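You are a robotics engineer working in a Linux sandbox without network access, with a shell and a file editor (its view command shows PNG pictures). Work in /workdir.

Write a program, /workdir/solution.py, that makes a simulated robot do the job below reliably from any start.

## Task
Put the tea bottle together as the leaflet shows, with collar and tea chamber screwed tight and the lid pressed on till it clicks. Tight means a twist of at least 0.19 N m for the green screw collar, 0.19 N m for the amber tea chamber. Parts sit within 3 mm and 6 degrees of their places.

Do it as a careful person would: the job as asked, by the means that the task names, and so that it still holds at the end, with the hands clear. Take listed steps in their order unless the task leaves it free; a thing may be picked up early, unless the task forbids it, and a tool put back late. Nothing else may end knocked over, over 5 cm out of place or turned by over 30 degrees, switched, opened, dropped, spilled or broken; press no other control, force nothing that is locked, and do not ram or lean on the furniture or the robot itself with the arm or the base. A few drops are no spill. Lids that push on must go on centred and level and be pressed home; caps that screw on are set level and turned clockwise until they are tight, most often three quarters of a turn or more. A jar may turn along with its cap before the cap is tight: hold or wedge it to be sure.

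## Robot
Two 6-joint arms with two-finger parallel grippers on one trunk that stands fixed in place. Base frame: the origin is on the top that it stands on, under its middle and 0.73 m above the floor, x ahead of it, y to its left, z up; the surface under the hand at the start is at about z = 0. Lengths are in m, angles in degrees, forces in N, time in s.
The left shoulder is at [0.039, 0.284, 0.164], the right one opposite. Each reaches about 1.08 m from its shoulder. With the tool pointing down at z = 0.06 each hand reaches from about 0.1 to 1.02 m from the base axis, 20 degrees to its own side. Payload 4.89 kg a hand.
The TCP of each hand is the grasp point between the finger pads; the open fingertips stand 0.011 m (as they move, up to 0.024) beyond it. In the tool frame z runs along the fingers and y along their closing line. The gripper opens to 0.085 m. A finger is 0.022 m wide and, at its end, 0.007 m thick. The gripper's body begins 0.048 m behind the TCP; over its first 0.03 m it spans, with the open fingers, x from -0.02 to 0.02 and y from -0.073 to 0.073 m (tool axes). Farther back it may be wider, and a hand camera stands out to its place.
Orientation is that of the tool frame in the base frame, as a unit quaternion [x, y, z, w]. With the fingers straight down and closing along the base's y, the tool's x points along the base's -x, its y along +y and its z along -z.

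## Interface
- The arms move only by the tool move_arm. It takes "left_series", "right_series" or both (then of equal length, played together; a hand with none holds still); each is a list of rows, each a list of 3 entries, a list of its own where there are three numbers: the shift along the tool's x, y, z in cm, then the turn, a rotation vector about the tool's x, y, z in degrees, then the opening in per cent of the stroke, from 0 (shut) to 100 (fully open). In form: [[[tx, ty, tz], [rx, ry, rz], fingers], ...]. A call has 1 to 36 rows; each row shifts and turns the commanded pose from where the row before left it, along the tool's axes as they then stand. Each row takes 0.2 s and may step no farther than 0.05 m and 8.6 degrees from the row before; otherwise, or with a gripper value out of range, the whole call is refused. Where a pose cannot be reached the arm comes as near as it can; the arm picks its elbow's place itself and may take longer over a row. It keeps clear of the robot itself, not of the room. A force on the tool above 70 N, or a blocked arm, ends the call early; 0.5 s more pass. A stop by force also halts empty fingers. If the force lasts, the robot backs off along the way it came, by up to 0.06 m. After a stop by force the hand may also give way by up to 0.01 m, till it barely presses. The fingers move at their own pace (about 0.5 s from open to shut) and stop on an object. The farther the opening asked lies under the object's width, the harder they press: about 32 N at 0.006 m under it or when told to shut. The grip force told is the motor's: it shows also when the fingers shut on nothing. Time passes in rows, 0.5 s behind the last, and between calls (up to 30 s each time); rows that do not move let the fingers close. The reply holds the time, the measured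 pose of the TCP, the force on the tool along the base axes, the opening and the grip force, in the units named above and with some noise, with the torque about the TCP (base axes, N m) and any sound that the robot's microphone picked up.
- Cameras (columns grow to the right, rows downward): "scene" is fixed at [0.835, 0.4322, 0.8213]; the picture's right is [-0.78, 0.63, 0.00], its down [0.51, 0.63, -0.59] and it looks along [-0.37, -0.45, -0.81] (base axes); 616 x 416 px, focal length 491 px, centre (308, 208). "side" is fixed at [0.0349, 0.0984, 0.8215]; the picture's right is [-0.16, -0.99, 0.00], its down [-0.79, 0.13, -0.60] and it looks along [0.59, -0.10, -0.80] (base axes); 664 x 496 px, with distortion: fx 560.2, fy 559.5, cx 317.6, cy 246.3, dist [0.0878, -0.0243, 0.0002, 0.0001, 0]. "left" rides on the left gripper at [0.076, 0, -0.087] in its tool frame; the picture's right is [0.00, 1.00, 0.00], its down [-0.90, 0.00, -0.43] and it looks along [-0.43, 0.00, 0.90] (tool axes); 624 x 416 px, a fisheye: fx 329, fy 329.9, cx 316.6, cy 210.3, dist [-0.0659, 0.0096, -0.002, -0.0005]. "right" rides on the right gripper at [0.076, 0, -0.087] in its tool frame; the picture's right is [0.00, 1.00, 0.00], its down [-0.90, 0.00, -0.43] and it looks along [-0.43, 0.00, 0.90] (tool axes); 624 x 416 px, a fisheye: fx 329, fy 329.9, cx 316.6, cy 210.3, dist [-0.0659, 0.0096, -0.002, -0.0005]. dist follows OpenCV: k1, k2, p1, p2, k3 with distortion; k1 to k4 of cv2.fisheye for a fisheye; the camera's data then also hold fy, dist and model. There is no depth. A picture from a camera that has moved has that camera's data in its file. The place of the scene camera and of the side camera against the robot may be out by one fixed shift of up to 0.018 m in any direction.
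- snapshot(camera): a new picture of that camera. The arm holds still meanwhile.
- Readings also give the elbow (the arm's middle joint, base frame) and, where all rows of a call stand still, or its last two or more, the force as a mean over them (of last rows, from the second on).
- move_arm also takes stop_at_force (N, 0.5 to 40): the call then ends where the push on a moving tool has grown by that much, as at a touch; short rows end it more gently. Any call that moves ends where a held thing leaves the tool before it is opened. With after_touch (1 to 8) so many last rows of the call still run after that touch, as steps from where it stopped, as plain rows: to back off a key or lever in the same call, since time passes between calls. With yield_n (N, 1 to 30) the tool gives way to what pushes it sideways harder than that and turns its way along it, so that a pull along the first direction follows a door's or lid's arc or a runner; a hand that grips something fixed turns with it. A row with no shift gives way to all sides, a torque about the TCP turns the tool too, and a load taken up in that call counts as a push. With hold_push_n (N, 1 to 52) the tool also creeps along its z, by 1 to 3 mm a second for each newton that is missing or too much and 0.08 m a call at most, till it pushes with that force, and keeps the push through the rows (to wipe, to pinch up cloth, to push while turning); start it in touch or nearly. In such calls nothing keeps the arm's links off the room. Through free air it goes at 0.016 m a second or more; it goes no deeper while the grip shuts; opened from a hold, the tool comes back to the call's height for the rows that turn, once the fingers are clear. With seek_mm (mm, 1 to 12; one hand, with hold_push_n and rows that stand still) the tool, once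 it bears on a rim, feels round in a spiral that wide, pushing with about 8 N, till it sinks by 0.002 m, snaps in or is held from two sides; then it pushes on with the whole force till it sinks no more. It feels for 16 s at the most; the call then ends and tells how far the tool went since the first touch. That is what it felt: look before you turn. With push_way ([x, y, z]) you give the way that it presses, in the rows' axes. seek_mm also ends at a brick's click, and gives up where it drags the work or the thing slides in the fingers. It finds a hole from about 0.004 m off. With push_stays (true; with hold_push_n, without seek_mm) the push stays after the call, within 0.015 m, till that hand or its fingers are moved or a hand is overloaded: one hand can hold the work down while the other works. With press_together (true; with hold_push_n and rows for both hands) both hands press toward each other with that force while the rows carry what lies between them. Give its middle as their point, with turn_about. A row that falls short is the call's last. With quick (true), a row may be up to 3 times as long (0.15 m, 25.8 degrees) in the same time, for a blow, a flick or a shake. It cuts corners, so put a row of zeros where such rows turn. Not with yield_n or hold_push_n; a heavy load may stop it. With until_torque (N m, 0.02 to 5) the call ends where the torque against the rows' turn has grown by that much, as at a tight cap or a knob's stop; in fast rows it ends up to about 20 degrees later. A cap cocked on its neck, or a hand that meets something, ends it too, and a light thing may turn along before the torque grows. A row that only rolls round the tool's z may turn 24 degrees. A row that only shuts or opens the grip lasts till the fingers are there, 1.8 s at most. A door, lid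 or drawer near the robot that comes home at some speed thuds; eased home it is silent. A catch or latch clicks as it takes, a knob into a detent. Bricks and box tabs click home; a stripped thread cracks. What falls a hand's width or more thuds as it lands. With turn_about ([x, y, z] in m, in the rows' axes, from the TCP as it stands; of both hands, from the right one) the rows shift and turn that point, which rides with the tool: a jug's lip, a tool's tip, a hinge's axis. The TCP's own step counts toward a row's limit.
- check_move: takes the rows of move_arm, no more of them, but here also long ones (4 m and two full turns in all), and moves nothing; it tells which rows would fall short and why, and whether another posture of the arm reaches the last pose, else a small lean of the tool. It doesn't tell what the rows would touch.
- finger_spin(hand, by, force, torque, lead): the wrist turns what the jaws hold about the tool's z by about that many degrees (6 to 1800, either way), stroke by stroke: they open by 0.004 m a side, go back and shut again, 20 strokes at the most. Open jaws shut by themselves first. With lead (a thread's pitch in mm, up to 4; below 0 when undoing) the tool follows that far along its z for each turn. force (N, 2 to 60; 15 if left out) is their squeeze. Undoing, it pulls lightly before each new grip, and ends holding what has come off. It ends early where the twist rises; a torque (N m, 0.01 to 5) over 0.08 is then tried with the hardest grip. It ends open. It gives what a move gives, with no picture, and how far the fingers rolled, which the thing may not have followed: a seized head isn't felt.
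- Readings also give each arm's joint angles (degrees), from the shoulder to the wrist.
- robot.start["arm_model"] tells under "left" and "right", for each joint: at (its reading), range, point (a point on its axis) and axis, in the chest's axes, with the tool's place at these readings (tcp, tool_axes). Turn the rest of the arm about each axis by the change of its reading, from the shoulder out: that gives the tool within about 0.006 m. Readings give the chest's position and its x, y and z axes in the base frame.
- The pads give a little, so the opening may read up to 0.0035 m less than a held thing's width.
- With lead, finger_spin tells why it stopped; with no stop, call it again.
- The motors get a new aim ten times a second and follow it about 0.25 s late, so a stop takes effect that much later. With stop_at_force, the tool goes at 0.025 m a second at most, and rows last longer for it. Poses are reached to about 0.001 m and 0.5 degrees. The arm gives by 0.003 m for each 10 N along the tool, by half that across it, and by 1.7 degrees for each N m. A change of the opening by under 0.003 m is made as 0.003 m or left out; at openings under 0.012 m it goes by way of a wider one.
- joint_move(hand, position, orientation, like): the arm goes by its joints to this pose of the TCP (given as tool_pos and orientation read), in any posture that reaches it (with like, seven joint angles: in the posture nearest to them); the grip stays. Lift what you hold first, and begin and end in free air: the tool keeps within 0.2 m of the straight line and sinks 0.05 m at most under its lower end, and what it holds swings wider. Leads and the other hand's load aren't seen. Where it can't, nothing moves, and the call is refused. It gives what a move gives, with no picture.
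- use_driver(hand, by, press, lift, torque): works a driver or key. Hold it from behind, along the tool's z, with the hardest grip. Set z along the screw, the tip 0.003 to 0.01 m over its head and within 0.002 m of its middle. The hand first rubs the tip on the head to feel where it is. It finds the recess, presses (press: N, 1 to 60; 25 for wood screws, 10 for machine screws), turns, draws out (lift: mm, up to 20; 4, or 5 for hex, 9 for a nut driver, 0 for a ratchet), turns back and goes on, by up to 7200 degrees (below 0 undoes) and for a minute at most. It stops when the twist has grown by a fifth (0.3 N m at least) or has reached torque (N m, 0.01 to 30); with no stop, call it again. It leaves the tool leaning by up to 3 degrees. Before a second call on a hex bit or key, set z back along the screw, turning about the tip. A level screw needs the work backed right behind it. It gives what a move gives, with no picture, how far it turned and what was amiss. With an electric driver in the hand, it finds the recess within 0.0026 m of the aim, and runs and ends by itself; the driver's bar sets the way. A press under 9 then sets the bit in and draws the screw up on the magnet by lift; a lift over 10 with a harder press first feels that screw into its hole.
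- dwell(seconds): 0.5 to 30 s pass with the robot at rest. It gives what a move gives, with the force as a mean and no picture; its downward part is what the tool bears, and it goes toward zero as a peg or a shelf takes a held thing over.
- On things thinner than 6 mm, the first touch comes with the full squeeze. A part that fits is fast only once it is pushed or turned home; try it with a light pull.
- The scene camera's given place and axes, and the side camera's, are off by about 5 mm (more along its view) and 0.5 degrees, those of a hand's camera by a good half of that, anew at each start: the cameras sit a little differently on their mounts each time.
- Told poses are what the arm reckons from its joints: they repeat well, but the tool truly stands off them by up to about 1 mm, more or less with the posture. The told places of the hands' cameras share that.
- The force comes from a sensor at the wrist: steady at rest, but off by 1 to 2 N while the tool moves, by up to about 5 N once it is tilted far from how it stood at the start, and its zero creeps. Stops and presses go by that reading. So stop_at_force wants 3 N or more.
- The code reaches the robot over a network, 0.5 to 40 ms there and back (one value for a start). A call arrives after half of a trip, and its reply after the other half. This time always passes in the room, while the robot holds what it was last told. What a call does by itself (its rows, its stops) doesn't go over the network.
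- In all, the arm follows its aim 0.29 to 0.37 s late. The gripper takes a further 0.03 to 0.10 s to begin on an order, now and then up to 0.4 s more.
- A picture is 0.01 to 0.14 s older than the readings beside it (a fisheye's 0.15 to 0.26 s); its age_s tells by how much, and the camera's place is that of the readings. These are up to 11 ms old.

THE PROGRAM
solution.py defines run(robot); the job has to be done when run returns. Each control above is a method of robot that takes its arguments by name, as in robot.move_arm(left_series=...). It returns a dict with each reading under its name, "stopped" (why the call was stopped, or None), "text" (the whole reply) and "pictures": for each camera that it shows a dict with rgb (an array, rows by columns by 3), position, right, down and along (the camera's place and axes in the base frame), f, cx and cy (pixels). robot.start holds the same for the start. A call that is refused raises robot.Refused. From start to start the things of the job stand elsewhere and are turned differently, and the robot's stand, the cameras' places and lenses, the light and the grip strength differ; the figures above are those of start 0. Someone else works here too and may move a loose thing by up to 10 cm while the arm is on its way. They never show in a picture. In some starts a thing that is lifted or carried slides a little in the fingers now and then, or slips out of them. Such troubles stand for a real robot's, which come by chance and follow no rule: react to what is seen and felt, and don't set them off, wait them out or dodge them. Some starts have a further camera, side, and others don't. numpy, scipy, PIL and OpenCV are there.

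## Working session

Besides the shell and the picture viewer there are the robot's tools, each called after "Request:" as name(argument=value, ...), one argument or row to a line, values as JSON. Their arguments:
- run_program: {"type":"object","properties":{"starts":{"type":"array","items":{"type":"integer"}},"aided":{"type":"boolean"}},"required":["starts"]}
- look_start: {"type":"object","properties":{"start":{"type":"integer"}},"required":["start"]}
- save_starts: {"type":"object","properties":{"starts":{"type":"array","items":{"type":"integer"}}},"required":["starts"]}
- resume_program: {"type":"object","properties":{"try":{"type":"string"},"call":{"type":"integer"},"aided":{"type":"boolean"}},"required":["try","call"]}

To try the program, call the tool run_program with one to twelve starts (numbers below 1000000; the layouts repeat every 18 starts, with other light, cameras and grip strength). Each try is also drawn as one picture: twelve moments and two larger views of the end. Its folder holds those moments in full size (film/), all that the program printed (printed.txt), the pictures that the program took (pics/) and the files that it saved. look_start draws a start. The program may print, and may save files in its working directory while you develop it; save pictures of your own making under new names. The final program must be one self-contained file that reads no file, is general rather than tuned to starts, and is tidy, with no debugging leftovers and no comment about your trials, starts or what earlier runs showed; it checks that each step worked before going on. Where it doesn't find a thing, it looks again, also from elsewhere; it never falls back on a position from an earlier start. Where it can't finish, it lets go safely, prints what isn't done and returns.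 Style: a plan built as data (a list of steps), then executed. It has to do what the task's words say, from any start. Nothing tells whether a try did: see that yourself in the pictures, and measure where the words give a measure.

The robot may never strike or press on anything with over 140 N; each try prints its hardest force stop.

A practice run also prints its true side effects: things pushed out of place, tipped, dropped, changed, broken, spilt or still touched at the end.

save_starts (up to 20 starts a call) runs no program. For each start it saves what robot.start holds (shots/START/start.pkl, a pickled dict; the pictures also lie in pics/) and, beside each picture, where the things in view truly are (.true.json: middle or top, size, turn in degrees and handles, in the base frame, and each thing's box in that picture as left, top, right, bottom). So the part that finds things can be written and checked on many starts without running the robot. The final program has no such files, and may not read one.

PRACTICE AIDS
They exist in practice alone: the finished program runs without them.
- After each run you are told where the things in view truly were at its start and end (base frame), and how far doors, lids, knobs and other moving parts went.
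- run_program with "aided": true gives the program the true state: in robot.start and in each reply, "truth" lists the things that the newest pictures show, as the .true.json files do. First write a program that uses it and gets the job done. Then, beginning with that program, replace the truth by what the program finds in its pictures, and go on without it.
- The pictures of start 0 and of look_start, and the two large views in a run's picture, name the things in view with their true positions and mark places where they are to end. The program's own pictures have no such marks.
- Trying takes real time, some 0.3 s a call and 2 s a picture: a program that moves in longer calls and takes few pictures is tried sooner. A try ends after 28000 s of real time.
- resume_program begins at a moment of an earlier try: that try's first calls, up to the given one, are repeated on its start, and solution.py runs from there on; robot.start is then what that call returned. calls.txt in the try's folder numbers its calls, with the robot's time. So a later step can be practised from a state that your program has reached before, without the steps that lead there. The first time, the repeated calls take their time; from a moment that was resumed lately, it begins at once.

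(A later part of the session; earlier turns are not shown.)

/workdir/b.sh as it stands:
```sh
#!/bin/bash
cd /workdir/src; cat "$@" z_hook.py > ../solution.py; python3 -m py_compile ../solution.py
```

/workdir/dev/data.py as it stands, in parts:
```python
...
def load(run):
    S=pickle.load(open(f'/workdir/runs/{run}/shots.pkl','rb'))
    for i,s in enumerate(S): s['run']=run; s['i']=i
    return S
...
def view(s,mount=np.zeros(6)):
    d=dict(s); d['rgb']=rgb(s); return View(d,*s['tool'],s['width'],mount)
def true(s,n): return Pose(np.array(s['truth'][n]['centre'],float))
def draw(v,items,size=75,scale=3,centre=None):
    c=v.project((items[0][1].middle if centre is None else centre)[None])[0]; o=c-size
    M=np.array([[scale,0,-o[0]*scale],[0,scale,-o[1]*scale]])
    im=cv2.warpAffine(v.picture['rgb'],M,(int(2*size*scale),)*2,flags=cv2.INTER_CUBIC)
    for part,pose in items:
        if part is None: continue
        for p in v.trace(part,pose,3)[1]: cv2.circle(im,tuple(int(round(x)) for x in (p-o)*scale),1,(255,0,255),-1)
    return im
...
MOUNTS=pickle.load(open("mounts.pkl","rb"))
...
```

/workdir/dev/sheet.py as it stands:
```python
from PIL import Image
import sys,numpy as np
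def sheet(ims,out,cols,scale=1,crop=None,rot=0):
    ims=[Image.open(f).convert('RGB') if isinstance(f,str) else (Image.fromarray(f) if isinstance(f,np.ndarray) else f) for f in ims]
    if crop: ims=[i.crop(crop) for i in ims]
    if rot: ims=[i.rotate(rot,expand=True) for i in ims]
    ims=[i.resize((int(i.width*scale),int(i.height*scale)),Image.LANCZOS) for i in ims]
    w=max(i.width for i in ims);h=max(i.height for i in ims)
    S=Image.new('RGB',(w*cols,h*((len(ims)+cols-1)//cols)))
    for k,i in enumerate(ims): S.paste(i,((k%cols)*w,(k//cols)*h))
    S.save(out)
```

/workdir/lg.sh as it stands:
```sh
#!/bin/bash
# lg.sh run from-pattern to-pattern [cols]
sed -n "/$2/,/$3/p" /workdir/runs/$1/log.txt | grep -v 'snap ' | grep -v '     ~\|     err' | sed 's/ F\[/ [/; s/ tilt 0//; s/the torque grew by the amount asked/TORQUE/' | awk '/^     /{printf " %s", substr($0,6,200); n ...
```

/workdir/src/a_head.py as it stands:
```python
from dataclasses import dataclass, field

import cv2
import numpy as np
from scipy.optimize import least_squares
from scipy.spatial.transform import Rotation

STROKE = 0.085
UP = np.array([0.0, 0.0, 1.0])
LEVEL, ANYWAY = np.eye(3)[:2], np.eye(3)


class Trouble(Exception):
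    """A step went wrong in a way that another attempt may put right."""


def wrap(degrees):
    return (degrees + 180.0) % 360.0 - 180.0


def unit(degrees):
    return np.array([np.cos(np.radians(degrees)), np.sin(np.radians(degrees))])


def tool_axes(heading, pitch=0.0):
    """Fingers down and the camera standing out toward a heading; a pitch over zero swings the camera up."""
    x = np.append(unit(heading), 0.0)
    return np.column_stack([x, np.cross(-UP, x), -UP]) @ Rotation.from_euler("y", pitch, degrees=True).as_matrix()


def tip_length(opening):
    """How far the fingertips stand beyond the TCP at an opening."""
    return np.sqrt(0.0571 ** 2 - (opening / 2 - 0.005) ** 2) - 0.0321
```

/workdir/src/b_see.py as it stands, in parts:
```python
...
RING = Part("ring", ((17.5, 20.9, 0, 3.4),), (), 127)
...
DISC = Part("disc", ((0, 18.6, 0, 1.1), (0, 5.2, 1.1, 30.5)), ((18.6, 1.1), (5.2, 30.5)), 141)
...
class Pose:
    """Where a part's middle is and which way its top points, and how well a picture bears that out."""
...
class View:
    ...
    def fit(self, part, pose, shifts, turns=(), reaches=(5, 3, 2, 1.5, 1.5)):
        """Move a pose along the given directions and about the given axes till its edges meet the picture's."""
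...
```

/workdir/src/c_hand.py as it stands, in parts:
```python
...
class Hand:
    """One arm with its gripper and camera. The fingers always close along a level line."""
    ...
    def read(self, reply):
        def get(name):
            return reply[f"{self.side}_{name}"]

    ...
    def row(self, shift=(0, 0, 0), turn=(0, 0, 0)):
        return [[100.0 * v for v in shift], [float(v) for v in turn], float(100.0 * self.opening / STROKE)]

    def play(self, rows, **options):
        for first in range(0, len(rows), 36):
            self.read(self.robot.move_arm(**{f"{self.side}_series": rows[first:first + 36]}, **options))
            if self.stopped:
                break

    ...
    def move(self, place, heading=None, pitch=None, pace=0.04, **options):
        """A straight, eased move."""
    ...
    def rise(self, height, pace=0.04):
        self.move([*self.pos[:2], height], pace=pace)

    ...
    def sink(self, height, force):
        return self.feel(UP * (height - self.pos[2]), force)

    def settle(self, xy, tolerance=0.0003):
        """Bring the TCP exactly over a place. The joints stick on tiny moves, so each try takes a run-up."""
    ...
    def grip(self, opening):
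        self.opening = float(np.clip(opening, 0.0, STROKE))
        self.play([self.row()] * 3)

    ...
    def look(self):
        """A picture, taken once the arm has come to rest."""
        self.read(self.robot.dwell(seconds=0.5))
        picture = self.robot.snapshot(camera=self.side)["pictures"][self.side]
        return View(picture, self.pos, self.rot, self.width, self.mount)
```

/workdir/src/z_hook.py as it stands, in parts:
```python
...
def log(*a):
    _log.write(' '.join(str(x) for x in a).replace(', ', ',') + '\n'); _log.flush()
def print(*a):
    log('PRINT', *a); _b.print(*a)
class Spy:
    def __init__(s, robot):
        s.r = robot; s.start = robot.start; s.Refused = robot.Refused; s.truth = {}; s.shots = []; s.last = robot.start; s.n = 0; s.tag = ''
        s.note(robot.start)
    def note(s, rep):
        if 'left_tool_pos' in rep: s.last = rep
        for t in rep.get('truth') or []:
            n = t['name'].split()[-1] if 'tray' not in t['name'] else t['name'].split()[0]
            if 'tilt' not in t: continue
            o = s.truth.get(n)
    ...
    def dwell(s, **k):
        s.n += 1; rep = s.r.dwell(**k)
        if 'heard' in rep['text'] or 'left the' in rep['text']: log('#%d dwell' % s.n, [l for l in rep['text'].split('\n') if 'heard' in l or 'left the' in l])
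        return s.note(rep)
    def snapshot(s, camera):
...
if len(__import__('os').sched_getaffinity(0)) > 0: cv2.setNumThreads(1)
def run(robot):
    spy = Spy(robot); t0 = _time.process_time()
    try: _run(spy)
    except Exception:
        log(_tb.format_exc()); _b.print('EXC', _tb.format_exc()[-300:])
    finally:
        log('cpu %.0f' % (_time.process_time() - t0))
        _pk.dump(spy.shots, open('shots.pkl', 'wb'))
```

Request:
run_program(
  starts=[3,0],
  aided=true,
)

```text
start 3: the program ran to its end; ended at 171 s after 136 calls; force stops 0; side effects: none; picture: runs/022_start3/film.png
truly, at the start (base frame, m): tea bottle body middle [0.186, 0.005, 0.063], turned -65.0 degrees; teal grip sleeve middle [0.264, 0.227, 0.034], turned -100.0 degrees; steel strainer basket middle [0.251, 0.152, 0.038], turned -100.0 degrees; orange seal ring middle [0.153, 0.169, 0.021], turned -100.0 degrees; steel sieve disc middle [0.124, -0.231, 0.022], turned -89.0 degrees; green screw collar middle [0.122, -0.155, 0.028], turned -89.0 degrees; amber tea chamber middle [0.222, -0.153, 0.037], turned -89.0 degrees; tea bottle lid middle [0.224, -0.229, 0.015], turned -89.0 degrees; tea bottle leaflet middle [0.526, 0.037, 0.133], turned -101.0 degrees
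truly, at the end (base frame, m): tea bottle body middle [0.186, 0.005, 0.063], turned -65.0 degrees; teal grip sleeve middle [0.263, 0.228, 0.034], turned -100.0 degrees; steel strainer basket middle [0.25, 0.153, 0.038], turned -100.0 degrees; orange seal ring middle [0.314, 0.108, 0.002], turned -78.0 degrees; steel sieve disc middle [0.124, -0.231, 0.022], turned -89.0 degrees; green screw collar middle [0.122, -0.155, 0.028], turned -89.0 degrees; amber tea chamber middle [0.222, -0.153, 0.037], turned -89.0 degrees; tea bottle lid middle [0.224, -0.229, 0.015], turned -89.0 degrees; grey tea bottle tray middle [0.207, 0.199, 0.012], turned -100.0 degrees; tea bottle leaflet middle [0.526, 0.037, 0.133], turned -101.0 degrees; cream tea bottle tray middle [0.173, -0.192, 0.007], turned -89.0 degrees; yellow t-shirt middle [0.383, 0.535, 0.011], its own corners (two of the hem, then the upper outer ends) [[0.493, 0.563, 0.013], [0.492, 0.487, 0.008], [0.413, 0.469, 0.009], [0.413, 0.598, 0.011]], the middle of its top edge [0.495, 0.54, 0.009], 28% lying open

start 0: the program ran to its end; ended at 210 s after 165 calls; force stops 0; side effects: none; picture: runs/022_start0/film.png
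truly, at the start (base frame, m): tea bottle body middle [0.488, -0.027, 0.063], turned 101.0 degrees; teal grip sleeve middle [0.481, -0.234, 0.034], turned 92.0 degrees; steel strainer basket middle [0.478, -0.158, 0.038], turned 92.0 degrees; orange seal ring middle [0.578, -0.154, 0.021], turned 92.0 degrees; steel sieve disc middle [0.548, 0.235, 0.022], turned 94.0 degrees; green screw collar middle [0.553, 0.159, 0.028], turned 94.0 degrees; amber tea chamber middle [0.453, 0.152, 0.037], turned 94.0 degrees; tea bottle lid middle [0.448, 0.228, 0.015], turned 94.0 degrees; grey tea bottle tray middle [0.529, -0.194, 0.012], turned 92.0 degrees; cream tea bottle tray middle [0.5, 0.194, 0.007], turned 94.0 degrees
truly, at the end (base frame, m): tea bottle body middle [0.488, -0.027, 0.063], turned 101.0 degrees; teal grip sleeve middle [0.481, -0.234, 0.034], turned 92.0 degrees; steel strainer basket middle [0.478, -0.158, 0.038], turned 92.0 degrees; orange seal ring middle [0.379, -0.118, 0.002], turned 100.0 degrees; steel sieve disc middle [0.548, 0.235, 0.022], turned 94.0 degrees; green screw collar middle [0.553, 0.159, 0.028], turned 94.0 degrees; amber tea chamber middle [0.453, 0.152, 0.037], turned 94.0 degrees; tea bottle lid middle [0.448, 0.228, 0.015], turned 94.0 degrees; grey tea bottle tray middle [0.529, -0.194, 0.012], turned 92.0 degrees; tea bottle leaflet middle [0.201, 0.077, 0.133], turned 92.0 degrees; cream tea bottle tray middle [0.5, 0.194, 0.007], turned 94.0 degrees; yellow t-shirt middle [0.317, -0.535, 0.011], its own corners (two of the hem, then the upper outer ends) [[0.207, -0.563, 0.013], [0.208, -0.487, 0.008], [0.287, -0.469, 0.009], [0.288, -0.598, 0.011]], the middle of its top edge [0.205, -0.54, 0.009], 28% lying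 open
```

```bash
cd /workdir; for r in $(ls -d runs/022*); do echo $r; grep 'SEE\|=====\|Trace\|Error' $r/log.txt | cut -c4-150 | sed 's/ F \[.*//'; done
```

```text
runs/022_start0
 cmd 41.70 0.0 2/0/0.1 [ 0.578 -0.154  0.021]
 cmd 41.45 0.1 3/0/0.1 [ 0.578 -0.154  0.021]
 cmd 41.20 0.0 2/0/0.0 [ 0.578 -0.153  0.021]
 cmd 40.95 0.1 3/0/0.0 [ 0.578 -0.154  0.021]
 cmd 40.70 0.1 3/0/0.1 [ 0.578 -0.154  0.021]
 cmd 40.45 0.7 8/0/0.7 [ 0.578 -0.154  0.026]
 up 8/0/0.1
 up 7/0/1.2
 t66.3 high tool [-0.1  0.3 13.9] up 145.2 tilt 0.9 w 0.0405 gf 0.4
 over 8/1/0.8
 t69.6 over tool [-0.1  0.4 13.9] up 144.7 tilt 0.9 w 0.0405 gf 0.3
 over 7/0/0.1
 t72.6 over tool [-0.8  0.6 14.5] up 143.7 tilt 0.7 w 0.0405 gf 1.0
 down 7/1/0.1
 touch [ 0.3794 -0.1201  0.0224] 8/18/0.2
== 0.0405
 t79.4 over tool [-0.3 -1.5 46.5] up -18.1 tilt 2.3 w 0.05 gf 0.1
 ['2/0/0.0','-10/0/0.1','-10/0/0.0','-10/0/0.0','-10/0/0.0','-10/0/0.0'] w 0.04
 t96.0 held tool [-0.6  0.2 32.1] up -18.6 tilt 1.7 w 0.04 gf 0.1
== 0.0395
 t100.3 over tool [-0.9  0.4 46.3] up -18.1 tilt 2.3 w 0.0505 gf 0.0
 ['4/7/0.9','-10/0/0.0','-10/0/0.0','-10/0/0.1','-10/0/0.2','-10/0/0.0'] w 0.0393
 t115.6 held tool [ 1.7  0.2 29.2] up -15.5 tilt 3.5 w 0.0393 gf 0.0
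== 0.0385
 t120.4 over tool [-0.1  0.5 45.7] up -18.0 tilt 2.4 w 0.0505 gf 0.0
 ['1/0/1.8','-11/0/0.0','-11/0/0.0','-11/0/0.0','-11/0/0.1','-11/0/0.0'] w 0.0385
 t140.8 held tool [ 0.9  0.3 31.6] up -17.7 tilt 2.0 w 0.0385 gf 0.1
== 0.037
 t146.0 over tool [-0.   0.5 46.1] up -18.4 tilt 0.8 w 0.0505 gf 0.1
 ['1/0/1.9','-11/0/0.1','-11/0/0.1','-11/0/0.1','-11/0/0.0','-11/0/0.1'] w 0.0352
 t168.6 held tool [ 2.7  0.1 28.8] up -14.6 tilt 4.2 w 0.0352 gf 0.1
== 0.035
 t173.3 over tool [-0.1  0.6 44.5] up -18.0 tilt 1.6 w 0.0505 gf 0.0
 ['1/0/1.1','-11/0/0.1','-11/0/0.1','-11/0/0.0','-11/0/0.0','-11/0/0.0'] w 0.0352
 t186.6 held tool [ 2.7 -0.1 28.8] up -14.5 tilt 3.8 w 0.0352 gf 0.1
== 0.041
 t191.4 over tool [ 0.3  0.6 44.8] up -18.0 tilt 2.0 w 0.0505 gf 0.0
 ['1/0/0.1','-10/0/0.0','-10/0/0.0','-10/0/0.0','-10/0/0.1','-11/0/0.0'] w 0.0413
 t206.7 held tool [ 0.6  0.  30.9] up -16.9 tilt 3.1 w 0.0413 gf 0.0
runs/022_start3
 cmd 41.70 0.0 3/0/0.0 [0.153 0.169 0.021]
 cmd 41.45 0.3 8/1/0.3 [0.153 0.169 0.027]
 up 8/1/0.3
 up 8/0/0.3
 t46.8 high tool [ 0.3 -0.5 14. ] up 145.0 tilt 0.6 w 0.0416 gf 0.6
 over 8/0/0.2
 t50.1 over tool [-0.1 -0.7 14.2] up 145.1 tilt 0.9 w 0.0416 gf 0.4
 over 8/1/0.3
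 t53.1 over tool [ 0.1 -0.6 13.9] up 145.3 tilt 1.1 w 0.0416 gf 0.2
 down 9/0/0.4
 touch [0.3299 0.0989 0.0223] 8/0/0.4
== 0.0405
 t60.1 over tool [-0.5 -0.6 48.3] up -19.3 tilt 0.9 w 0.0505 gf 0.1
 ['2/0/0.0','-9/0/0.0','-10/0/0.1','-9/0/0.0','-9/0/0.1','-9/0/0.0'] w 0.0403
 t74.0 held tool [ 0.3 -0.2 32.4] up -19.3 tilt 1.0 w 0.0403 gf 0.0
== 0.0395
 t78.3 over tool [ 0.1 -0.7 47.4] up -19.2 tilt 0.5 w 0.0495 gf 0.2
 ['2/0/0.4','-9/0/0.0','-10/0/0.1','-9/0/0.1','-10/0/0.1','-10/0/0.1'] w 0.0396
 t93.1 held tool [ 0.5 -0.1 32.8] up -19.5 tilt 0.9 w 0.0396 gf 0.1
== 0.0385
 t97.8 over tool [ 0.4 -0.6 47. ] up -19.2 tilt 0.6 w 0.0495 gf 0.1
 ['2/0/1.0','-10/0/0.0','-10/0/0.1','-10/0/0.0','-10/0/0.0','-10/0/0.0'] w 0.0389
 t111.1 held tool [ 0.5  0.1 32.9] up -19.1 tilt 1.0 w 0.0389 gf 0.1
== 0.037
 t116.2 over tool [ 0.3  0.5 45.9] up -19.3 tilt 0.8 w 0.0495 gf 0.0
 ['1/0/0.6','-11/0/0.1','-11/0/0.0','-11/0/0.1','-11/0/0.1','-11/0/0.1'] w 0.037
 t132.1 held tool [ 0.1 -0.  33.8] up -19.4 tilt 0.5 w 0.037 gf 0.0
== 0.035
 t136.8 over tool [-0.1 -0.2 44.8] up -19.3 tilt 1.2 w 0.0495 gf 0.0
 ['1/0/1.1','-11/0/0.0','-11/0/0.0','-11/0/0.0','-11/0/0.1','-11/0/0.1'] w 0.0347
 t150.1 held tool [ 0.3 -0.2 34.1] up -19.4 tilt 1.2 w 0.0347 gf 0.0
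== 0.041
 t154.8 over tool [ 0.7  0.7 44.7] up -19.3 tilt 1.9 w 0.0495 gf 0.1
 ['2/0/1.3','3/0/0.9','1/0/0.8','1/0/0.5','1/0/1.1','-10/0/0.1'] w 0.0409
 t168.1 held tool [17.6 -0.6 32.8] up -19.1 tilt 1.4 w 0.0409 gf 0.1
```

```bash
cd /workdir; grep -n -m1 -A6 'SEE touch' runs/022_start3/log.txt | cut -c1-120; sed -n '40,48p' runs/022_start3/calls.txt | cut -c1-120; grep mount runs/022_start3/log.txt
python3 - <<'E'
import pickle
s=pickle.load(open('/workdir/shots/3/start.pkl','rb'))
print(s.keys()); print(s['arm_model']['left'])
E
```

```text
53:SEE touch [0.3299 0.0989 0.0223] 8/0/0.4
54-#42 t58 L n3 | 329.9 98.9 22.3 h149 l0.2 F[-0.5,-0.2,-0.1] T0.02 c50.0 w50.5 g0.0 
55-     ~ ring [0.33,0.099,0.002] tilt 0 yaw -91.0
56-#43 t59 L n1 | 329.2 99.1 49.8 h149 l0.3 F[0.1,0.1,-0.7] T-0.01 c50.0 w50.5 g0.1 
57-===== 0.0405
58-#45 snap left [9] over
59-SEE t60.1 over tool [-0.5 -0.6 48.3] up -19.3 tilt 0.9 w 0.0505 gf 0.1 F [ 0.  -0.1 -0.8]
40 55.2 s move_arm
41 56.7 s move_arm
42 58.2 s move_arm
43 59.0 s move_arm
44 60.1 s dwell
45 60.1 s snapshot
46 61.6 s move_arm
47 62.5 s move_arm
48 64.0 s move_arm
mount [ 0.0007  0.002  -0.0003 -0.0004  0.0022  0.0006] ring [0.1523 0.1688 0.0213]
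dict_keys(['stopped', 'text', 'clock', 'left_tool_pos', 'left_orientation', 'left_contact_force', 'left_torque', 'left_grip_width', 'left_grasp_force', 'left_joint angles', 'left_elbow', 'right_tool_pos', 'right_orientation', 'right_contact_force', 'right_torque', 'right_grip_width', 'right_grasp_force', 'right_joint angles', 'right_elbow', 'chest position', 'chest axes', 'pictures', 'arm_model'])
{'at': [23.65, 15.11, 0.0, 73.91, 89.03, 90.0, 23.65], 'range': [[-170.0, 170.0], [-95.0, 112.0], [0.0, 0.0], [2.0, 164.0], [-66.0, 273.0], [-170.0, 170.0], [-175.0, 175.0]], 'point': [[0.06, 0.42, 0.0], [0.0046, 0.2936, 0.0], [0.0046, 0.2936, 0.0], [0.1587, 0.3691, 0.4103], [0.5177, 0.2119, 0.417], [0.4667, 0.0956, 0.417], [0.5584, 0.0554, 0.3171]], 'axis': [[0.0, 0.0, -1.0], [0.4012, 0.916, 0.0], [0.0, 0.0, 0.0], [0.4012, 0.916, 0.0], [-0.4012, -0.916, 0.0], [0.916, -0.4012, 0.0003], [-0.0002, 0.0001, 1.0]], 'slides': [False, False, False, False, False, False, False], 'tcp': [0.5584, 0.0554, 0.175], 'tool_axes': [[-1.0, 0.0001, -0.0002], [0.0001, 1.0, -0.0001], [0.0002, -0.0001, -1.0]]}
```

```bash
cd /workdir && python3 - <<'E'
import pickle
s=pickle.load(open('/workdir/shots/3/start.pkl','rb'))
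hook=open('src/z_hook.py').read()
if 'ARM0' not in hook:
    am={k:{q:v[q] for q in ('at','range','point','axis','tcp','tool_axes')} for k,v in s['arm_model'].items() if k in('left','right')}
    hook=hook.replace("class Spy:","ARM0 = "+repr(am)+"\nclass Spy:").replace("s.r = robot; s.start = robot.start;","s.r = robot; s.start = dict({'arm_model': ARM0}, **robot.start);")
    open('src/z_hook.py','w').write(hook)
open('src/x7.py','w').write('''

def run(robot):
    def T(n): return np.array(robot.T(n)['centre'])
    robot.snapshot(camera='left')
    h = Hand(robot, 'left'); h.mount = np.array([0.0007, 0.002, -0.0003, -0.0004, 0.0022, 0.0006]); h.opening = 0.05
    def see(tag):
        robot.tag = tag; v = h.look()
        p = v.fit(RING, Pose(T('ring')), ANYWAY, LEVEL, (8, 6, 4, 3, 2, 1.5, 1.5))
        log('SEE', tag, 'tool', np.round((p.middle - h.pos) @ h.rot * 1000, 1), 'tilt %.1f' % (p.tilt), 'sc %.2f' % p.score, 'w', h.width, 'gf', h.squeeze)
        return p
    def st(): return '%d/%d/%.1f/%.1f' % (round((T('ring')[2] - h.pos[2] + tip_length(h.width)) * 1000), robot.T('ring')['tilt'], h.squeeze, h.width * 1000)
    for kind, w0, w in (('in', 0.004, 0.0135), ('in', 0.004, 0.015), ('in', 0.004, 0.018), ('wall', 0.012, 0.004), ('wall', 0.012, 0.0)):
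        log('=====', kind, w)
        h.grip(0.05); p = see('over'); xy = p.xy + (0.0175 * h.rot[:2, 1] if kind == 'wall' else 0)
        if p.tilt > 6 or p.score < 0.4: break
        h.opening = w0; h.move([*xy, 0.033]); h.settle(xy, 0.0004); h.sink(0.02, 3); log('SEE touch', h.pos[2], tip_length(w0)); h.rise(h.pos[2] + 0.0007)
        h.grip(w); seq = [st()]; see('grip')
        h.play([h.row((0, 0, -0.003))] * 4); seq.append(st())
        for k in range(2): h.read(robot.dwell(seconds=1.5)); seq.append(st())
        h.play([h.row((0.02, 0, 0))] * 2 + [h.row((-0.02, 0, 0))] * 2); seq.append(st())
        log('SEE', seq); see('held')
        h.rise(0.028); h.grip(w0); h.rise(0.05)
''')
E
./b.sh a_head.py b_see.py c_hand.py x7.py
```

```text
(no output)
```

Request:
resume_program(
  try="022_start3",
  call=44,
  aided=true,
)

```text
start 3: the program ran to its end; ended at 165 s after 95 calls; force stops 0; side effects: none; picture: runs/023_start3/film.png
truly, at the start (base frame, m): tea bottle body middle [0.186, 0.005, 0.063], turned -65.0 degrees; teal grip sleeve middle [0.264, 0.227, 0.034], turned -100.0 degrees; steel strainer basket middle [0.251, 0.152, 0.038], turned -100.0 degrees; orange seal ring middle [0.153, 0.169, 0.021], turned -100.0 degrees; steel sieve disc middle [0.124, -0.231, 0.022], turned -89.0 degrees; green screw collar middle [0.122, -0.155, 0.028], turned -89.0 degrees; amber tea chamber middle [0.222, -0.153, 0.037], turned -89.0 degrees; tea bottle lid middle [0.224, -0.229, 0.015], turned -89.0 degrees; tea bottle leaflet middle [0.526, 0.037, 0.133], turned -101.0 degrees
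truly, at the end (base frame, m): tea bottle body middle [0.186, 0.005, 0.063], turned -65.0 degrees; teal grip sleeve middle [0.254, 0.234, 0.034], turned -101.0 degrees; steel strainer basket middle [0.24, 0.159, 0.038], turned -101.0 degrees; orange seal ring middle [0.335, 0.103, 0.002], turned -79.0 degrees; steel sieve disc middle [0.124, -0.231, 0.022], turned -89.0 degrees; green screw collar middle [0.122, -0.155, 0.028], turned -89.0 degrees; amber tea chamber middle [0.222, -0.153, 0.037], turned -89.0 degrees; tea bottle lid middle [0.224, -0.229, 0.015], turned -89.0 degrees; grey tea bottle tray middle [0.197, 0.207, 0.012], turned -102.0 degrees; tea bottle leaflet middle [0.526, 0.037, 0.133], turned -101.0 degrees; cream tea bottle tray middle [0.173, -0.192, 0.007], turned -89.0 degrees; yellow t-shirt middle [0.383, 0.535, 0.011], its own corners (two of the hem, then the upper outer ends) [[0.493, 0.563, 0.013], [0.492, 0.487, 0.008], [0.413, 0.469, 0.009], [0.413, 0.598, 0.011]], the middle of its top edge [0.495, 0.54, 0.009], 28% lying open
```

```bash
cd /workdir; for r in $(ls -d runs/023*); do echo $r; grep 'SEE\|=====\|Trace\|Error' $r/log.txt | cut -c4-170 | sed 's/ F \[.*//'; done
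```

```text
runs/023_start3
== in 0.0135
 over tool [-0.2 -0.7 48.3] tilt 1.1 sc 0.65 w 0.0505 gf 0.0
 touch 0.0241 0.02492113643202843
 grip tool [-0.5 -0.4 24.1] tilt 1.6 sc 0.64 w 0.0132 gf 0.0
 ['2/0/0.1/13.2','-9/0/0.1/13.2','-9/0/0.1/13.2','-9/0/0.1/13.2','-10/0/0.2/13.2']
 held tool [ 0.6 -0.5 35.6] tilt 2.0 sc 0.61 w 0.0132 gf 0.1
== in 0.015
 over tool [ 0.6 -0.6 48.2] tilt 0.3 sc 0.68 w 0.0495 gf 0.0
 touch 0.0242 0.02492113643202843
 grip tool [-0.3 -0.5 23.6] tilt 2.2 sc 0.67 w 0.0145 gf 0.0
 ['2/0/0.0/14.5','2/0/0.1/14.5','2/0/0.1/14.5','2/0/0.0/14.5','2/0/0.1/14.5']
 held tool [ 0.3 -0.2 22. ] tilt 1.7 sc 0.67 w 0.0145 gf 0.0
== in 0.018
 over tool [-0.6  1.1 47.9] tilt 1.1 sc 0.66 w 0.0505 gf 0.3
 touch 0.0243 0.02492113643202843
 grip tool [-0.6 -0.7 24.2] tilt 1.8 sc 0.69 w 0.0172 gf 0.1
 ['2/0/0.1/17.2','2/0/0.0/17.2','2/0/0.1/17.2','2/0/0.1/17.2','2/0/0.1/17.2']
 held tool [ 1.1 -0.6 21.1] tilt 2.0 sc 0.70 w 0.0172 gf 0.0
== wall 0.004
 over tool [-0.4  4.8 48.6] tilt 0.5 sc 0.67 w 0.0495 gf 0.0
 touch 0.0243 0.024991242761039978
 grip tool [ -0.7 -17.5  22.8] tilt 2.1 sc 0.61 w 0.0063 gf 7.5
 ['2/0/7.2/6.3','2/0/7.3/6.3','2/0/7.3/6.3','2/0/7.6/6.3','2/0/7.7/6.3']
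 held tool [ -0.1 -17.8  22. ] tilt 1.2 sc 0.64 w 0.0063 gf 7.4
== wall 0.0
 over tool [ -1.1 -17.8  47.9] tilt 0.8 sc 0.65 w 0.0502 gf 0.0
 touch 0.0244 0.024991242761039978
 grip tool [ -0.5 -17.6  23. ] tilt 2.0 sc 0.64 w 0.0059 gf 31.8
 ['3/0/31.6/5.9','2/0/32.3/5.9','2/0/31.7/5.9','2/0/32.3/5.9','3/0/31.6/5.9']
 held tool [  0.2 -17.5  22.2] tilt 2.3 sc 0.63 w 0.0059 gf 31.6
```

```bash
cd /workdir && cat dev/srch3.py; for k in 100 101 102 103 104 105 106 107; do echo S$k; grep -A8 'ut=0.4' runs/018_start$k/log.txt | grep 'ut=0.4\|= body\|= chamber\|= collar' | sed 's/F\[[^,]*,[^,]*,/F[/; s/the torque grew by the amount asked/TQ/; s/tilt 0//' | awk '/^#/{printf "\n%s %s %s %s %s %s %s", $3,$9,$10,$12,$13,$17,$18; next}{printf " %s %s %s", $2,$3,$5}' | cut -c1-220; echo; done 2>&1 | grep -v '^$'
```

```text
exec(open('data.py').read())
R=pickle.load(open('srch.pkl','rb'))
G=dict(body=((-.45,-.15,-.8),(-.05,.05,-.15)),sleeve=((-1.6,-.12,-.9),(-.6,.2,.6)),basket=((-.25,-.08,-.9),(.03,.17,-.1)),ring=((.12,-.8,-.6),(.6,.05,.2)),collar=((-.55,-.22,-1.3),(-.1,.05,-.33)),disc=((-.2,-.05,-.6),(0,.14,-.12)),chamber=((.08,-.55,-.6),(.33,-.18,.15)),lid=((-.6,-.17,-1.1),(-.15,.07,-.4)))
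SS={r:load(r) for r in RUNS}; ims=[]
for n,(lo,hi) in G.items():
    A=[r for r in R if r['n']==n]
    for r in A:
        ex=np.maximum(np.maximum(np.array(lo)-r['col'],r['col']-hi),0)/[.08,.08,.15]; r['tot']=(r['sup']+r['f'])/2*np.exp(-(ex**2).sum())*r['sh']**.25
    for near in(False,True):
        T={}
        for r in A:
            if r['near']==near and r['ok'] and r['tshare']>.8 and r['d']<.53: T[r['run'],r['i']]=max(T.get((r['run'],r['i']),0),r['tot'])
        F={}
        for r in sorted([r for r in A if r['near']==near and r['err']>.015],key=lambda r:r['tot']):
            tr=SS[r['run']][r['i']]['truth']; w=min(tr,key=lambda k:np.linalg.norm(np.array(tr[k]['centre'][:2])-r['xy']) if k in P else 1)
            if np.linalg.norm(np.array(tr[w]['centre'][:2])-r['xy'])>.04: w='-'
            F[w]=r
        if T: print('%-7s'%n,'near' if near else 'far ',np.percentile(list(T.values()),[0,10,50]),{k:round(float(r['tot']),2) for k,r in F.items() if r['tot']>.2})
        if not near and '-' in F:
            r=F['-']; v=view(SS[r['run']][r['i']]); ims.append(draw(v,[(P[n],Pose(np.append(r['xy'],ZMID[n]/1000)))],50,1.8))
sheet(ims,'../v/a.png',8)
S100
L 163.4 h177 F[1.1] T-0.07 r16: TQ collar [0.486,-0.052,0.134] 76.0 collar [0.486,-0.052,0.134] 76.0 body [0.486,-0.052,0.063] 78.0 collar [0.486,-0.052,0.134] 76.0
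L 214.8 h190 F[2.0] T-0.03 r9: TQ chamber [0.489,-0.051,0.171] 77.0 collar [0.489,-0.051,0.134] 76.0 body [0.489,-0.05,0.063] 78.0
S101
R 163.4 h267 F[1.4] T-0.05 r14: TQ collar [0.212,-0.037,0.134] -87.0 collar [0.212,-0.037,0.134] -87.0 body [0.212,-0.037,0.063] -71.0 collar [0.212,-0.037,0.134] -87.0
R 214.8 h268 F[1.4] T-0.05 r13: TQ chamber [0.212,-0.032,0.171] -100.0 collar [0.212,-0.032,0.134] -95.0 body [0.212,-0.031,0.063] -79.0
S102
L 162.9 h183 F[1.4] T-0.05 r12: TQ collar [0.474,-0.067,0.134] 76.0 collar [0.474,-0.067,0.134] 76.0 body [0.474,-0.067,0.063] 53.0
L 214.3 h171 F[2.7] T-0.02 r18: TQ chamber [0.477,-0.067,0.171] 60.0 collar [0.477,-0.066,0.134] 59.0
S103
L 163.0 h199 F[1.7] T-0.05 r9: TQ collar [0.515,0.026,0.134] 100.0 collar [0.515,0.026,0.134] 100.0 body [0.515,0.026,0.063] 54.0
L 214.8 h195 F[2.1] T-0.04 r11: TQ chamber [0.518,0.026,0.171] 62.0 collar [0.518,0.026,0.134] 88.0 body [0.518,0.026,0.063] 42.0 chamber [0.518,0.026,0.171] 62.0
S104
L 163.2 h188 F[1.5] T-0.08 r13: TQ collar [0.494,0.008,0.134] 99.0 collar [0.494,0.008,0.134] 99.0 body [0.494,0.008,0.063] 115.0
S105
L 163.3 h183 F[2.0] T-0.03 r14: TQ collar [0.507,-0.036,0.134] 82.0 collar [0.507,-0.036,0.134] 82.0 body [0.507,-0.036,0.063] 57.0
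L 214.8 h185 F[2.5] T-0.03 r13: TQ chamber [0.509,-0.038,0.171] 77.0 collar [0.509,-0.038,0.134] 79.0 body [0.509,-0.038,0.063] 54.0 chamber [0.509,-0.038,0.171] 78.0
S106
R 162.9 h285 F[1.6] T-0.04 r9: TQ collar [0.17,0.012,0.134] -77.0 collar [0.17,0.012,0.134] -77.0 body [0.17,0.012,0.063] -76.0
R 214.1 h283 F[1.7] T-0.03 r10: TQ chamber [0.169,0.012,0.171] -72.0 collar [0.169,0.012,0.134] -75.0 body [0.169,0.012,0.063] -74.0 chamber [0.169,0.012,0.171] -72.0
S107
R 163.0 h278 F[2.7] T-0.04 r12: TQ collar [0.192,0.038,0.134] -93.0 collar [0.192,0.038,0.134] -93.0 body [0.192,0.038,0.063] -72.0
R 214.5 h276 F[2.9] T-0.05 r13: TQ chamber [0.19,0.042,0.171] -66.0 collar [0.19,0.042,0.134] -104.0 body [0.19,0.042,0.063] -82.0
```

```bash
cd /workdir && python3 - <<'E'
import json,glob,numpy as np
for k in range(18):
    T={}
    for f in glob.glob(f'shots/{k}/**/*.true.json',recursive=True):
        d=json.load(open(f)); d=d if isinstance(d,list) else d.get('things',d)
        for t in d: T[t['name']]=t
    b=T['tea bottle body']['centre']; l=T.get('tea bottle leaflet')
    P=np.array([t['centre'][:2] for n,t in T.items() if 'tilt' in t and 'tray' not in n and 'leaflet' not in n and 'shirt' not in n and abs(t['centre'][1])<0.35])
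    print(k,b[:2],'x',P[:,0].min(),P[:,0].max(),'y',P[:,1].min(),P[:,1].max(),'leaf',l and (l['centre'][:2],l['yaw']),[(n,t.get('centre',[0,0])[:2]) for n,t in T.items() if 'tea' not in n and 'steel' not in n and 'ring' not in n and 'collar' not in n])
print(l)
E
```

```text
0 [0.488, -0.027] x 0.448 0.578 y -0.234 0.235 leaf None []
1 [0.543, -0.083] x 0.461 0.568 y -0.289 0.186 leaf ([0.244, 0.074], 85.0) []
2 [0.501, -0.013] x 0.456 0.575 y -0.235 0.234 leaf ([0.24, -0.068], 76.0) []
3 [0.186, 0.005] x 0.122 0.264 y -0.231 0.227 leaf ([0.526, 0.037], -101.0) []
4 [0.44, -0.064] x 0.395 0.521 y -0.289 0.188 leaf ([0.176, -0.099], 96.0) []
5 [0.485, -0.036] x 0.456 0.573 y -0.275 0.187 leaf None []
6 [0.47, -0.03] x 0.457 0.58 y -0.216 0.238 leaf None []
7 [0.184, 0.04] x 0.133 0.245 y -0.236 0.235 leaf ([0.478, -0.06], -105.0) []
8 [0.2, -0.014] x 0.124 0.242 y -0.231 0.235 leaf ([0.484, 0.014], -71.0) []
9 [0.203, -0.028] x 0.123 0.24 y -0.228 0.233 leaf ([0.491, -0.093], -72.0) []
10 [0.484, -0.052] x 0.405 0.53 y -0.288 0.178 leaf None []
11 [0.212, -0.038] x 0.123 0.239 y -0.229 0.237 leaf ([0.509, -0.043], -74.0) []
12 [0.469, -0.066] x 0.405 0.53 y -0.278 0.188 leaf ([0.194, 0.035], 95.0) []
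13 [0.513, 0.026] x 0.463 0.58 y -0.238 0.233 leaf None []
14 [0.492, 0.008] x 0.476 0.58 y -0.229 0.238 leaf ([0.225, 0.006], 100.0) []
15 [0.505, -0.035] x 0.45 0.558 y -0.235 0.245 leaf ([0.219, 0.065], 83.0) []
16 [0.171, 0.011] x 0.129 0.257 y -0.234 0.22 leaf ([0.479, -0.049], -106.0) []
17 [0.19, 0.036] x 0.12 0.248 y -0.239 0.238 leaf ([0.474, 0.119], -76.0) []
{'name': 'tea bottle leaflet', 'centre': [0.474, 0.119, 0.133], 'size': [0.42, 0.193, 0.265], 'yaw': -76.0, 'tilt': 0, 'foot_top_z': [0.0, 0.265], 'box': [89, -7, 645, 250]}
```

```bash
cd /workdir && grep -c thud runs/018_start10*/log.txt; grep -h thud runs/018_start10*/log.txt | cut -c1-170 | head; ./lg.sh 018_start101 '===== sleeve' '===== basket' 150 | tail -12; echo; head -24 runs/004_start0/printed.txt | cut -c1-175
```

```text
runs/018_start100/log.txt:0
runs/018_start101/log.txt:0
runs/018_start102/log.txt:0
runs/018_start103/log.txt:0
runs/018_start104/log.txt:0
runs/018_start105/log.txt:0
runs/018_start106/log.txt:0
runs/018_start107/log.txt:1
#94 t118 L n8 | 120.3 162.7 186.8 h134 l0.3 F[-0.1,0.5,0.2] T-0.02 c39.5 w39.3 g0.0 heard: thud
#36 t49 L n1 | 233.9 -24.0 195.1 h124 l0.1 [-0.3,-0.1,-0.1] T0.02 c0.0 w5.0 g31.3 
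#37 t50 L n3 | 232.4 -23.5 194.9 h124 l0.1 [-0.2,-0.6,0.0] T0.01 c0.0 w5.0 g31.2 
#38 t51 L n3 | 233.4 -23.9 194.9 h124 l0.1 [0.0,0.0,0.0] T0.01 c0.0 w5.0 g31.2 
#39 t52 L n3 | 232.4 -23.1 195.5 h124 l0.1 [0.5,0.1,0.0] T0.02 c0.0 w5.0 g31.0 
#40 t54 L n3 | 232.8 -24.2 194.8 h124 l0.1 [0.2,0.0,-0.2] T0.00 c0.0 w5.0 g30.7 
#41 t55 L n3 | 233.3 -23.3 194.7 h124 l0.1 [0.2,-0.1,0.1] T0.01 c0.0 w5.0 g31.0 
#42 t56 L n3 | 232.8 -23.3 195.0 h124 l0.1 [-0.1,0.0,-0.3] T0.02 c0.0 w5.0 g31.1  = sleeve [0.212,-0.038,0.156] yaw -133.0 = body [0.212,-0.038,0.063]
#44 t58 L n9 saf=5| 233.5 -23.6 152.6 h124 l0.1 [-0.4,-0.2,0.2] T0.01 c0.0 w5.0 g31.8 
#45 t60 L n3 | 233.5 -23.5 152.6 h124 l0.1 [-0.1,-0.4,0.3] T0.01 c16.0 w15.8 g0.0 
#46 t61 L n1 | 233.2 -23.7 182.9 h124 l0.3 [0.4,-0.1,0.0] T-0.01 c16.0 w15.8 g0.1 
#47 t62 L n1 | 233.1 -23.4 184.8 h124 l0.3 [0.2,-0.5,0.0] T-0.01 c60.0 w60.1 g0.0  = sleeve [0.212,-0.038,0.038] yaw -134.0 = body [0.212,-0.038,0.063
===== basket

t2.9 left go [0.4465 0.087  0.25  ] | p [0.4465, 0.087, 0.2503] z [ 0.281 -0.77  -0.574] F [1.0, -0.7, -0.9] T [-0.05, 0.03, -0.06] w 0.0853 gf 0.0  
t4.2 left go [0.4465 0.087  0.1617] | p [0.4466, 0.0869, 0.1617] z [ 0.28  -0.771 -0.573] F [1.4, -0.2, -0.8] T [-0.07, 0.06, -0.11] w 0.0853 gf 0.0  
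t7.3 right go [ 0.481 -0.234  0.2  ] | p [0.4814, -0.2339, 0.1998] z [ 0.001 -0.004 -1.   ] F [-0.4, 0.1, 0.2] T [-0.01, -0.07, 0.0] w 0.0853 gf 0.1  
t8.8 right go [ 0.481  -0.234   0.0662] | p [0.4807, -0.2335, 0.0666] z [ 0.     0.003 -1.   ] F [-0.4, -0.1, 0.2] T [0.02, -0.07, 0.02] w 0.072 gf 0.0  
t10.5 right grip 62.35294117647058  | p [0.4806, -0.2335, 0.0666] z [ 0.001  0.004 -1.   ] F [-0.1, -0.3, 0.4] T [0.06, -0.08, 0.0] w 0.0535 gf 0.8  
t12.0 right go [ 0.481 -0.234  0.22 ] | p [0.4811, -0.2339, 0.2203] z [ 0.001  0.004 -1.   ] F [-0.6, 0.1, 0.1] T [-0.01, -0.07, -0.02] w 0.0532 gf 0.0  heard: thud
t15.1 right go [ 0.488 -0.027  0.2  ] | p [0.4883, -0.0277, 0.1987] z [-0.    -0.006 -1.   ] F [-0.2, -0.2, -0.1] T [0.05, -0.04, 0.0] w 0.0532 gf 0.0  
   TRUTH tea bottle body [0.488, -0.027, 0.063] yaw 101.0 tilt 0 [0.0, 0.125] 
   TRUTH teal grip sleeve [0.48, -0.234, 0.034] yaw 92.0 tilt 0 [0.007, 0.062] 
t16.0 right go [ 0.488 -0.027  0.19 ] | p [0.4879, -0.0269, 0.1899] z [-0.008  0.002 -1.   ] F [0.0, 0.2, 0.1] T [-0.03, -0.01, 0.01] w 0.0532 gf 0.1  
t18.7 right go [ 0.488 -0.027  0.14 ] | p [0.4882, -0.0269, 0.1399] z [ 0.    -0.004 -1.   ] F [-0.5, 0.2, 0.4] T [-0.01, -0.08, 0.01] w 0.0532 gf 0.1  
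   TRUTH tea bottle body [0.488, -0.027, 0.063] yaw 101.0 tilt 0 [0.0, 0.125] 
   TRUTH teal grip sleeve [0.48, -0.234, 0.034] yaw 92.0 tilt 0 [0.007, 0.062] 
t21.9 right go [ 0.488 -0.027  0.081] | p [0.4885, -0.0269, 0.0853] z [ 0.004  0.002 -1.   ] F [-0.4, 0.3, 0.6] T [-0.04, -0.05, -0.01] w 0.0532 gf 0.0 stopped in row 12 (righ
   TRUTH tea bottle body [0.488, -0.027, 0.063] yaw 101.0 tilt 0 [0.0, 0.125] 
   TRUTH teal grip sleeve [0.48, -0.234, 0.034] yaw 92.0 tilt 0 [0.007, 0.062] 
t23.6 right grip 82.3529411764706  | p [0.4885, -0.0269, 0.0853] z [ 0.004  0.002 -1.   ] F [-0.3, 0.1, 0.8] T [-0.01, -0.03, -0.01] w 0.07 gf 0.0  
   TRUTH tea bottle body [0.488, -0.027, 0.063] yaw 101.0 tilt 0 [0.0, 0.125] 
   TRUTH teal grip sleeve [0.48, -0.234, 0.034] yaw 92.0 tilt 0 [0.007, 0.062] 
t25.1 right go [ 0.488 -0.027  0.22 ] | p [0.4875, -0.0275, 0.22] z [ 0.004  0.002 -1.   ] F [-0.3, 0.4, 0.0] T [-0.05, -0.03, -0.01] w 0.07 gf 0.1  
   TRUTH tea bottle body [0.488, -0.027, 0.063] yaw 101.0 tilt 0 [0.0, 0.125] 
   TRUTH teal grip sleeve [0.48, -0.234, 0.034] yaw 92.0 tilt 0 [0.007, 0.062] 
t28.3 right go [ 0.478 -0.158  0.2  ] | p [0.4774, -0.1573, 0.1997] z [-0.003  0.006 -1.   ] F [-0.2, 0.5, 0.4] T [-0.06, -0.02, 0.01] w 0.07 gf 0.0  
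t29.6 right go [ 0.478  -0.158   0.0868] | p [0.4782, -0.159, 0.087] z [-0.001 -0.001 -1.   ] F [0.1, -0.4, 0.4] T [0.06, 0.02, 0.01] w 0.05 gf 0.2  
```

```bash
cd /workdir/dev && cat > t3.py <<'E'
from data import *
ims=[]
for run in ('018_start100','018_start101','018_start103','018_start105'):
    S=load(run)
    for s in S:
        if s['tag'] in('pick disc','place disc','done disc'):
            v=view(s,MOUNTS.get((run,s['cam']),np.zeros(6))); p=true(s,'disc'); print(run,s['tag'],s['truth']['disc']['centre'],s['truth']['disc']['tilt'])
            q=v.fit(DISC,p,ANYWAY,LEVEL); print('   ',(q.middle-p.middle)*1000,round(q.tilt,1),round(q.score,2))
            ims.append(draw(v,[(DISC if run[-1] in '05' else None,q)],size=70,scale=2.6))
sheet(ims[:12],'../v/a.png',4)
print(list(MOUNTS)[:3])
E
python3 t3.py
```

```text
018_start100 pick disc [0.509, 0.173, 0.022] 0
    [ 3.86 -1.83 -4.65] 4.4 0.55
018_start100 place disc [0.522, -0.079, 0.196] 0
    [-0.6   0.37  5.64] 6.9 0.57
018_start100 done disc [0.487, -0.051, 0.156] 4
    [-1.83  1.4   6.47] 4.4 0.44
018_start101 pick disc [0.133, -0.22, 0.022] 0
    [2.05 0.04 2.08] 1.3 0.53
018_start103 pick disc [0.57, 0.223, 0.022] 0
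    [ 1.43 -0.41 -3.4 ] 2.4 0.52
018_start103 place disc [0.555, 0.005, 0.196] 0
    [-1.09 -0.06  0.73] 2.3 0.66
018_start103 done disc [0.515, 0.026, 0.156] 4
    [ 2.7  -2.32 -5.45] 3.7 0.54
018_start105 pick disc [0.549, 0.245, 0.022] 0
    [ 0.81  0.45 -0.17] 1.3 0.47
[('016_start3', 'left'), ('016_start3', 'right'), ('018_start100', 'left')]
```

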